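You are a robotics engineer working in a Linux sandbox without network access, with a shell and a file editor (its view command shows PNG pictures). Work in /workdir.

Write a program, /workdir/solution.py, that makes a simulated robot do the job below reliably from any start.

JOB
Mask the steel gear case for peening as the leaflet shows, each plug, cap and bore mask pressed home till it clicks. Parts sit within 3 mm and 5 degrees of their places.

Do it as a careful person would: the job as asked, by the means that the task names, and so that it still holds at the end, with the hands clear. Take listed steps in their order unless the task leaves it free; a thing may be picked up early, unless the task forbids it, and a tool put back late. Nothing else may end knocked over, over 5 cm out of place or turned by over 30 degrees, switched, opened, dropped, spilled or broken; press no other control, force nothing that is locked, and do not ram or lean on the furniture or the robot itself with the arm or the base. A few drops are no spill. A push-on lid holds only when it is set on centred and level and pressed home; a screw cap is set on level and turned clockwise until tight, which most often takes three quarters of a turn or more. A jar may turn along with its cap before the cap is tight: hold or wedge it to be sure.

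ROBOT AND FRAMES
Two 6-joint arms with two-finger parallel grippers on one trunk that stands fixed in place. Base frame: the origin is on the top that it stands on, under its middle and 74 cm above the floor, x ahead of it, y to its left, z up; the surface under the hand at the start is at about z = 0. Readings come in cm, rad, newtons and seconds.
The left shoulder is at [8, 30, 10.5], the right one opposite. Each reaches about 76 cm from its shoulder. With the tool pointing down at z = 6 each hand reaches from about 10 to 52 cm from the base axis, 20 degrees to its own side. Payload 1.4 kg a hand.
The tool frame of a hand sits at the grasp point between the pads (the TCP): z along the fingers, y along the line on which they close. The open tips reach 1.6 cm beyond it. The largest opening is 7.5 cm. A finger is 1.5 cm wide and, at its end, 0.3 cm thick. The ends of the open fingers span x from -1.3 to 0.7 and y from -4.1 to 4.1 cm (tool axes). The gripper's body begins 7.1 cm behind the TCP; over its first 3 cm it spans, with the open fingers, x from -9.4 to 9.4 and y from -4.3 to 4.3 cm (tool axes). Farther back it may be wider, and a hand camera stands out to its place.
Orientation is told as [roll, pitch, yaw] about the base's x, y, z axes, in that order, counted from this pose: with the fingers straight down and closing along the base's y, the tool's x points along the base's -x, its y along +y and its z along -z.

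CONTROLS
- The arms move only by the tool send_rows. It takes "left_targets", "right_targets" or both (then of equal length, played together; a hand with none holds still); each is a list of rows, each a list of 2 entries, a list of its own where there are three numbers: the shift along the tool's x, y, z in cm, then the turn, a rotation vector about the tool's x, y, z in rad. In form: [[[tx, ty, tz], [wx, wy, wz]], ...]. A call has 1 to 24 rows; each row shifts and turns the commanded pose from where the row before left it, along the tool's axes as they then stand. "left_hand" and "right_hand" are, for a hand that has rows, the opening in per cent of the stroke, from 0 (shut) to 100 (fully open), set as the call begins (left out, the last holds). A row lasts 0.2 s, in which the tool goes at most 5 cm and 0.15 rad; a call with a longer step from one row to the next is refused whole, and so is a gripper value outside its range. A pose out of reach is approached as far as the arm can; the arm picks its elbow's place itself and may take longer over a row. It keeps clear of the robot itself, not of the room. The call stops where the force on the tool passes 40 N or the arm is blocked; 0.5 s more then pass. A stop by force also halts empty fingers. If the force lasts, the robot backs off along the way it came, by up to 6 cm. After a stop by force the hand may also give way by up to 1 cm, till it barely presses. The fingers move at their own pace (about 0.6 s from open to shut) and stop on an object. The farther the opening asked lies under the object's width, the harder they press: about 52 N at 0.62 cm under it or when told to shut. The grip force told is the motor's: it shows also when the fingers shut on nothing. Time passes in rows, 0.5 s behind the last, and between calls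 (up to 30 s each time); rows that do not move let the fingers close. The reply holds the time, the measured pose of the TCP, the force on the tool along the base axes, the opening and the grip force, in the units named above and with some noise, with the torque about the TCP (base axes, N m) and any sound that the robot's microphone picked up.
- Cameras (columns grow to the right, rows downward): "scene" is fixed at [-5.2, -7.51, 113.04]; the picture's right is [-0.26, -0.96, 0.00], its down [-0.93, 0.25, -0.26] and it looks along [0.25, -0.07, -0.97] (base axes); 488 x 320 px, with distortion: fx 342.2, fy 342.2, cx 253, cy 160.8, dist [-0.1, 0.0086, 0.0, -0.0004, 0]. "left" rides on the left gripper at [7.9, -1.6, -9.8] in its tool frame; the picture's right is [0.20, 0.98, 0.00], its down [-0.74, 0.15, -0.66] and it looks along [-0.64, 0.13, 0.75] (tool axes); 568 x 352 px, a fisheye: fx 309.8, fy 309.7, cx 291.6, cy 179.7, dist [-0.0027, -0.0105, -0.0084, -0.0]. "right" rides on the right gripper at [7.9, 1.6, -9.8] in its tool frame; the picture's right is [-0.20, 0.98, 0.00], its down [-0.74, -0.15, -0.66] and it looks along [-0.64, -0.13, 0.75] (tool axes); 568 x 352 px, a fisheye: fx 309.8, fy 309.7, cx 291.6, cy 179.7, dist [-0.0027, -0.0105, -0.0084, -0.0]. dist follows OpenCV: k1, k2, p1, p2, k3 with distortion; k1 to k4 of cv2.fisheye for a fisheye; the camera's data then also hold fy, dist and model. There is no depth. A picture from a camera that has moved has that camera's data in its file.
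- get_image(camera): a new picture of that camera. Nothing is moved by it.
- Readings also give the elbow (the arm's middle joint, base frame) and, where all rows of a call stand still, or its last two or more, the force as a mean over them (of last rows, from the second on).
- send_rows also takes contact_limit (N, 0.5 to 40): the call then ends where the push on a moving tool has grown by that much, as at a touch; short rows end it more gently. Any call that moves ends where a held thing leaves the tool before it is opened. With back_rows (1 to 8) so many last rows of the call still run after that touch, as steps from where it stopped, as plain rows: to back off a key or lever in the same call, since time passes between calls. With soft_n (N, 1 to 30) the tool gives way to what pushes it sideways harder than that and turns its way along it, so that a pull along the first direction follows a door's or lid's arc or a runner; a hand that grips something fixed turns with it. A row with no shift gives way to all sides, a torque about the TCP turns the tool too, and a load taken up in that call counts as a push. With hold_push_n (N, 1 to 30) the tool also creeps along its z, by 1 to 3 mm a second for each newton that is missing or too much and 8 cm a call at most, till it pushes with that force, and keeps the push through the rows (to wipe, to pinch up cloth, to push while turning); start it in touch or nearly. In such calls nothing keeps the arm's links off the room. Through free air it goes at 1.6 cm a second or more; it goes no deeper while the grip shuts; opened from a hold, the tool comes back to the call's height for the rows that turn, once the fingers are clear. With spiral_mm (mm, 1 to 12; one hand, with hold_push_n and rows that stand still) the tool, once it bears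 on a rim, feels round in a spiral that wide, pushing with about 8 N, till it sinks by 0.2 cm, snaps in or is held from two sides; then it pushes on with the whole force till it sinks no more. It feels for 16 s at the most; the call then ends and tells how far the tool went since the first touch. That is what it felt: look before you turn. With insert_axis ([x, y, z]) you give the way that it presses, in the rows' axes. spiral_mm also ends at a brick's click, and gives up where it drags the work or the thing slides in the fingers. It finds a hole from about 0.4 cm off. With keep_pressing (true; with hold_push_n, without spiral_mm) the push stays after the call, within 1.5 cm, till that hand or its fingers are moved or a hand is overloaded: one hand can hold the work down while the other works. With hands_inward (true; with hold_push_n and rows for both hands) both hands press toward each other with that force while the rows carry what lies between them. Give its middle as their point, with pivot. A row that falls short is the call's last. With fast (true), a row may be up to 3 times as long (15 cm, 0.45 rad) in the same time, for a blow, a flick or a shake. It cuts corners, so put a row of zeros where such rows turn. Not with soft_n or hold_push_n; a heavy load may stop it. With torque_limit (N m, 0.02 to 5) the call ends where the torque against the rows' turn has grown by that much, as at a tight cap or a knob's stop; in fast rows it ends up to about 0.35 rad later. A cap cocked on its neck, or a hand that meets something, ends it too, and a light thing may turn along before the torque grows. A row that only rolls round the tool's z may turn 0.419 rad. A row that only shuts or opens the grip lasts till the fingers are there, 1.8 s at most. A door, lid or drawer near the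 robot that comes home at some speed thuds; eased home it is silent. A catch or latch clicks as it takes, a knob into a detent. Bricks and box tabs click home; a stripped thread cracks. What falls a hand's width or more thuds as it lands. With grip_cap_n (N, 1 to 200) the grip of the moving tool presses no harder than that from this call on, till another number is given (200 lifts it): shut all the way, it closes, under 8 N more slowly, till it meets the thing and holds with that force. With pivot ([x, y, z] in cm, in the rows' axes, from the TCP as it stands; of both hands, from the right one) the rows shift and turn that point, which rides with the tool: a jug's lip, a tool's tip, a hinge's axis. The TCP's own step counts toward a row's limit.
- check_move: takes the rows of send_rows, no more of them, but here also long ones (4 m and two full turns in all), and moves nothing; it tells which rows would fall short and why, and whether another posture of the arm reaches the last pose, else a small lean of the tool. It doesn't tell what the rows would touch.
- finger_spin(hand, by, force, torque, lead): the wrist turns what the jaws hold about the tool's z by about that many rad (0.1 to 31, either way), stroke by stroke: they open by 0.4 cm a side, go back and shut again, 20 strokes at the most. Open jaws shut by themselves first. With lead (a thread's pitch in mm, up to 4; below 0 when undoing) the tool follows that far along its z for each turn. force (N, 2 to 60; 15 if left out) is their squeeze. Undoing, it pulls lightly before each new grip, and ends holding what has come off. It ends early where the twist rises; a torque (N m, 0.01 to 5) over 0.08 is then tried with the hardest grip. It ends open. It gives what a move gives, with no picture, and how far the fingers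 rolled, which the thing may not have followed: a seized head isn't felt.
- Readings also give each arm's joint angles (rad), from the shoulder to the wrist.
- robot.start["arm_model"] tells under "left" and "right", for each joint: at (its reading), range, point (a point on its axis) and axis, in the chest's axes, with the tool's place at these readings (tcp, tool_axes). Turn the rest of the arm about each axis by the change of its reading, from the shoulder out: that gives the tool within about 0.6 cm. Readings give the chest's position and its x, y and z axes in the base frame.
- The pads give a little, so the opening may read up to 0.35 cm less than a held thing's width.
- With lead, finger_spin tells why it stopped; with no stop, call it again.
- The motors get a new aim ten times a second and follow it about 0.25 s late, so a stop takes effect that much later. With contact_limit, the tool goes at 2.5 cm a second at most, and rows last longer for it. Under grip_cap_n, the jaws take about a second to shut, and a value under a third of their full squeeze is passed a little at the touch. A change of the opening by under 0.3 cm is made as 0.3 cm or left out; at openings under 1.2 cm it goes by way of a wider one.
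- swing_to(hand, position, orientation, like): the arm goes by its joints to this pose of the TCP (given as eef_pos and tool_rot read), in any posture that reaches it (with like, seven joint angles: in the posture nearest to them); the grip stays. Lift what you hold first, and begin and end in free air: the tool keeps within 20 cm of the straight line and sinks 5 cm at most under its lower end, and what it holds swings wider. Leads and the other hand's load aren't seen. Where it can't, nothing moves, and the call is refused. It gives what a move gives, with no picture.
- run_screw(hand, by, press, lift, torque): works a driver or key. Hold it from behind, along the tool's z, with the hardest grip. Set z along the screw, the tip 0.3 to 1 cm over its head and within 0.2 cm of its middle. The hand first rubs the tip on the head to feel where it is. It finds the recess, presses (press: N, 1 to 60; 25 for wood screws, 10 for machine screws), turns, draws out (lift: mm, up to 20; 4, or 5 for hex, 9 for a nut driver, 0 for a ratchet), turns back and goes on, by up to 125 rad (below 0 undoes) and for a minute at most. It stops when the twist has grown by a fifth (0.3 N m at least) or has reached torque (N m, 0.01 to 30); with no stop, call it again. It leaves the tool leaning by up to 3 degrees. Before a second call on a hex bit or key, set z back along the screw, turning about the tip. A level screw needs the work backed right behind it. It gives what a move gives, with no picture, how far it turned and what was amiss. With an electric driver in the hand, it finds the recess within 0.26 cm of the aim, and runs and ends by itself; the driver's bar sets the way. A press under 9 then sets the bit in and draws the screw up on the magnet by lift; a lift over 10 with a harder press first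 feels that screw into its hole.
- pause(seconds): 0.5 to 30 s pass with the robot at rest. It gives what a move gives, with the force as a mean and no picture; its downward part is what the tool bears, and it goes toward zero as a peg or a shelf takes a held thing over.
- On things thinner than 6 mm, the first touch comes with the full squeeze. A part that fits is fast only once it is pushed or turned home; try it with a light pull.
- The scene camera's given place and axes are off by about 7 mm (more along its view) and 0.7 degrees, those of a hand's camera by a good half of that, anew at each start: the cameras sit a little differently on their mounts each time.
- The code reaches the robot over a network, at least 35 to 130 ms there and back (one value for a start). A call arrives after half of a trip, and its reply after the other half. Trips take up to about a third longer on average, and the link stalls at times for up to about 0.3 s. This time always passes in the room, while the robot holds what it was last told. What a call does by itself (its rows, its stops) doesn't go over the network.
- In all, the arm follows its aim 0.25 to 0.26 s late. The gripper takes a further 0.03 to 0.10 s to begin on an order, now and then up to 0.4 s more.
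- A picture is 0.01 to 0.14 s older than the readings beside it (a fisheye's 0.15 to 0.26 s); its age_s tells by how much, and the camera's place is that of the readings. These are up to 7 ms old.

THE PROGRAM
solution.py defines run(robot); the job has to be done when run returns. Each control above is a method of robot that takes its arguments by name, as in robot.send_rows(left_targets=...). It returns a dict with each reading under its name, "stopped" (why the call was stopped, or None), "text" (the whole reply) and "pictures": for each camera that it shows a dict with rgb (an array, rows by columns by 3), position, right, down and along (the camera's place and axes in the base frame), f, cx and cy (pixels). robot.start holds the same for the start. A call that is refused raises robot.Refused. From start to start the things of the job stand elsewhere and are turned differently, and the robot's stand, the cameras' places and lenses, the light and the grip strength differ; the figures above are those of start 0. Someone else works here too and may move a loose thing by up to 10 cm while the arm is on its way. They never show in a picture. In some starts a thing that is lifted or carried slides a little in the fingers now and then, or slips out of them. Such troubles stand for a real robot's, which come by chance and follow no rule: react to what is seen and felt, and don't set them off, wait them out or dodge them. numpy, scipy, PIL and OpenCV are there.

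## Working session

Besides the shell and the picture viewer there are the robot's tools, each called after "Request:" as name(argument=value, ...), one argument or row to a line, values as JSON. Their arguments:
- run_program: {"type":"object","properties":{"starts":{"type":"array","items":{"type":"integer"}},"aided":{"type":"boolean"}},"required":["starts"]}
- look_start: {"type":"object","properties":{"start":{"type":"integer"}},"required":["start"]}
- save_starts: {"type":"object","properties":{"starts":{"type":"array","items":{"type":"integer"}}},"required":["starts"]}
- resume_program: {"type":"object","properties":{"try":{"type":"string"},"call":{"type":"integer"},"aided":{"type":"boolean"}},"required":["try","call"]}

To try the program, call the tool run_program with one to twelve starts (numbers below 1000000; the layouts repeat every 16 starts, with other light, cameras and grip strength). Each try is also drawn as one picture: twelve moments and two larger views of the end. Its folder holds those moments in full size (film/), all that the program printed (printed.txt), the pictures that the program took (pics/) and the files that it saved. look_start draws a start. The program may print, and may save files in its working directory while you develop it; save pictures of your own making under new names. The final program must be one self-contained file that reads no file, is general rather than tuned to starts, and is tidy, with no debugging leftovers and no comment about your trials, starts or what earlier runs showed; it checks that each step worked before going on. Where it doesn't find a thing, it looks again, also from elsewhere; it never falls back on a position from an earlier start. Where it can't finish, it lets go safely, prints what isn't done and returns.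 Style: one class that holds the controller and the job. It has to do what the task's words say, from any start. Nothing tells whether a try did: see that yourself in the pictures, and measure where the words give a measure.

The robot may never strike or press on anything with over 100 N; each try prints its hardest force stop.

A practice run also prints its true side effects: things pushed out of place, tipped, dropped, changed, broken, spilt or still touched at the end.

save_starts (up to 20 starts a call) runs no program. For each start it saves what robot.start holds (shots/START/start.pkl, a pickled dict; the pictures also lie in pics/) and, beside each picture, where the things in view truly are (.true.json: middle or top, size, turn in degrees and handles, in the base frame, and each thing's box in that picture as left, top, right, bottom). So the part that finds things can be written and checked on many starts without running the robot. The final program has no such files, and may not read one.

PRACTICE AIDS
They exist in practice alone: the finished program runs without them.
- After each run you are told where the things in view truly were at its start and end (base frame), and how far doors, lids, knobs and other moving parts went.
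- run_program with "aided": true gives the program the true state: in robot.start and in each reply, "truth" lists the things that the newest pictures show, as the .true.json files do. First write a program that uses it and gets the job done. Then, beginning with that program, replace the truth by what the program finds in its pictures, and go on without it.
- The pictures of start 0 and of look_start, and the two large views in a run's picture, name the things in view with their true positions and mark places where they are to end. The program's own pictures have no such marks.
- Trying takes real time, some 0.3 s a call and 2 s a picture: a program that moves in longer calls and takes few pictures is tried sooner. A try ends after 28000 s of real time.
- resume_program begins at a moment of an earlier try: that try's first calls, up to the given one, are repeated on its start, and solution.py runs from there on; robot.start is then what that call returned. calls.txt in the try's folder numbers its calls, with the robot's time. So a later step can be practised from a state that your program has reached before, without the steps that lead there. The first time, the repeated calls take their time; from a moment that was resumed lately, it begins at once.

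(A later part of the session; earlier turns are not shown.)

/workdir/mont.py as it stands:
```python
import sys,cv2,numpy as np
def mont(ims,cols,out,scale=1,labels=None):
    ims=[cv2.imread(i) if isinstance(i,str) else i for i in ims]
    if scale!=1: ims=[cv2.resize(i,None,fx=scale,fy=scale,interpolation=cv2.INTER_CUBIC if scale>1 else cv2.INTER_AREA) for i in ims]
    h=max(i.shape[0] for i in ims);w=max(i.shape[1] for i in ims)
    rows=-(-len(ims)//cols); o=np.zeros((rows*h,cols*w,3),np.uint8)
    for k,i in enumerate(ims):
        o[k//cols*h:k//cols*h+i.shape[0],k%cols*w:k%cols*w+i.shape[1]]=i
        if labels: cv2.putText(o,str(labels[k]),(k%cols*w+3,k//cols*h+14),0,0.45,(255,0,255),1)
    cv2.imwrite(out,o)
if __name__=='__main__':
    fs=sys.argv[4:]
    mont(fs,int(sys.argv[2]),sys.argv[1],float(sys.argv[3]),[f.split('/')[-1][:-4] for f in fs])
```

View /workdir/tmp/w.png

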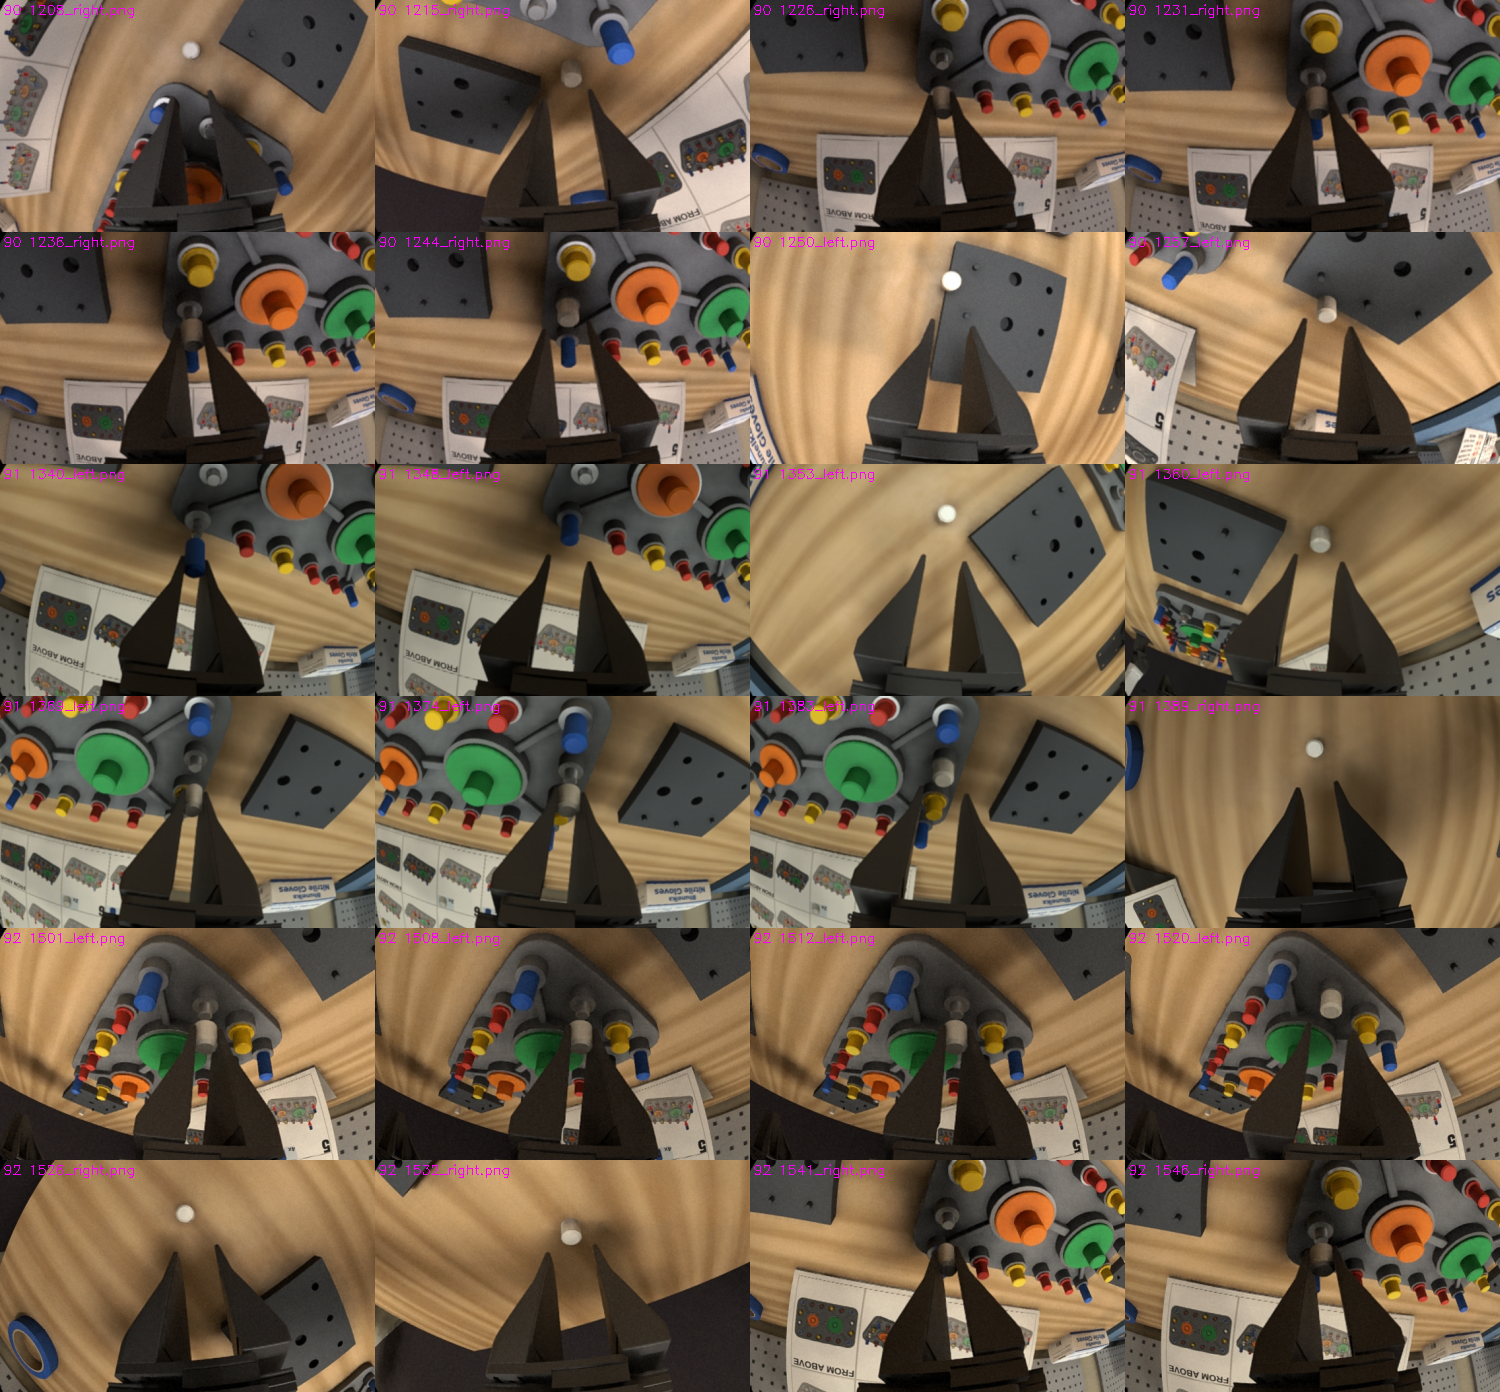

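```bash
cd /workdir; md5sum solution.py runs/02[45]_start*/solution.py | awk '{print $1}' | sort | uniq -c; grep -n 'stopped\|open(\|import \|^class \|^def run' solution.py; grep -n "self.jog(\|self.play(\|self.rows(" solution.py | head -30; cat runs/02[45]_start*/printed.txt | sed 's/\(red\|yellow\) plug/plug/; s/\(blue\|white\) cap/cap/' | sort | uniq -c | sort -rn
```

```text
     17 5b3b15216ccf2ad1c490acb10f249b21
6:from itertools import product
7:from types import SimpleNamespace
9:import cv2
10:import numpy as np
11:from scipy.ndimage import map_coordinates
12:from scipy.optimize import least_squares
13:from scipy.spatial import cKDTree
14:from scipy.spatial.transform import Rotation
847:class Masker:
1014:        """Changes the aims of an arm's joints, row by row; returns why it was stopped, if it was."""
1018:            stopped = self.call("send_rows", **{hand + "_targets": rows[first:first + 24]}, **options)["stopped"]
1019:            if stopped:
1021:                return stopped
1028:        stopped = self.jog(hand, aims - start - self.slack[hand], **options)
1029:        if not stopped:
1031:        return stopped
1040:        """Moves the tool in a straight line, by about pace cm a row; returns why it was stopped, if it was."""
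1070:            stopped = self.call("swing_to", hand=hand, position=goal[:3, 3].tolist(), orientation=angles)["stopped"]
1074:            stopped = self.follow(hand, np.linspace(start, joints, count + 1)[1:])
1075:        if stopped or np.linalg.norm(self.read_pose(hand)[:3, 3] - goal[:3, 3]) > 2.5:
1076:            raise RuntimeError(f"the {hand} arm did not get through: {stopped}")
1859:            if self.clicked or self.call("send_rows", **push)["stopped"]:
1984:def run(robot):
1028:        stopped = self.jog(hand, aims - start - self.slack[hand], **options)
1810:            self.jog(hand, wrist * (np.outer(rise, turns - self.slack[hand]) + np.outer(WOBBLE, JOINT_FRICTION)))
1817:        if not self.jog(hand, np.linspace(0, change, 4 + int(5 * abs(by)))[1:]):
1846:            self.jog(hand, ROCKING)
     16 The case is masked.
      6 Trouble: the fingers do not get down to a plug.
      3 Trouble: lost sight of a plug.
      2 Trouble: the plug does not lie in the fingers as it should.
      2 Trouble: lost sight of a cap.
      1 Trouble: the right hand caught the plug askew.
      1 Trouble: the right camera does not make out the plug in the other hand.
      1 Trouble: the right arm did not get through: stopped (right hand): the held thing left the tool; the commanded pose is now the measured one.
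      1 Trouble: the plug slipped out of the right hand.
      1 Trouble: the plug does not go into its seat.
      1 Trouble: the fingers do not get down to a large bore mask.
      1 Trouble: the fingers do not get down to a cap.
      1 Trouble: the cap slipped out of the left hand.
      1 Trouble: the cap does not lie in the fingers as it should.
      1 Trouble: the cap does not go into its seat.
      1 Trouble: no plug where one seemed to be.
      1 Trouble: no cap where one seemed to be.
```

```bash
cd /workdir; python3 - <<'E'
import glob,cv2
from mont import mont
fs=sorted(glob.glob('runs/025_start83/pics/*.png'),key=lambda f:int(f.split('/')[-1].split('_')[0]))
sel=fs[-42:]
mont(sel,6,'tmp/w.png',0.45,[f.split('/')[-1] for f in sel])
E
```

```text
(no output)
```

View /workdir/tmp/w.png

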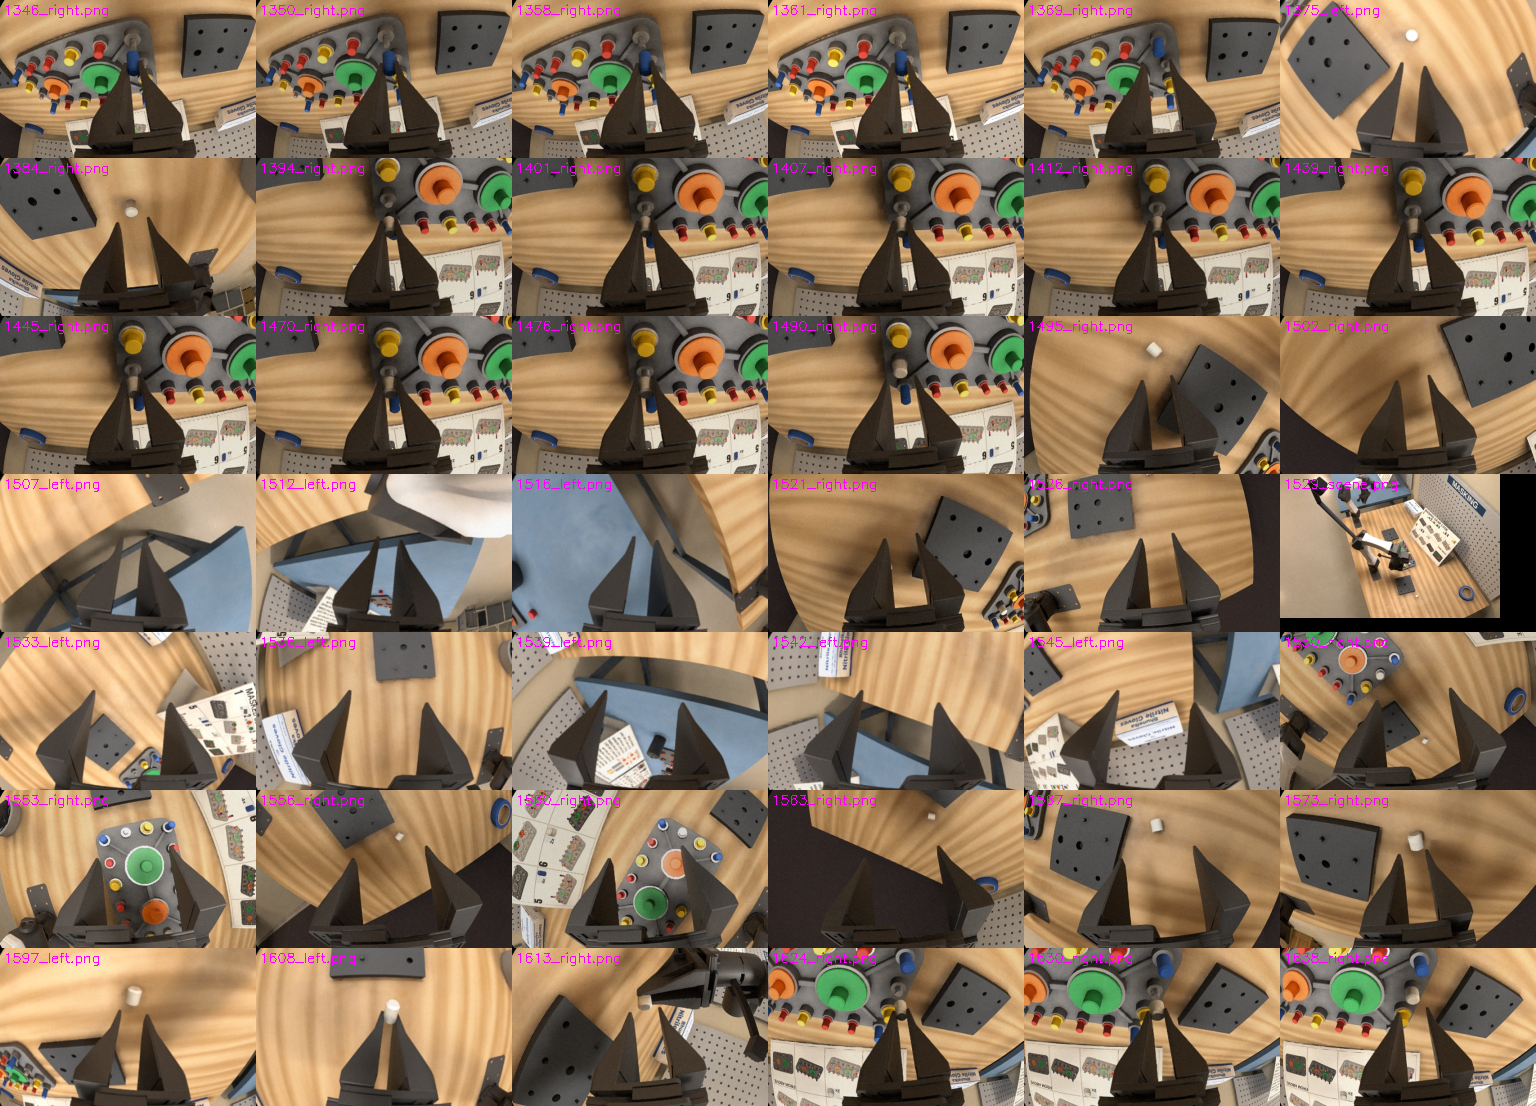

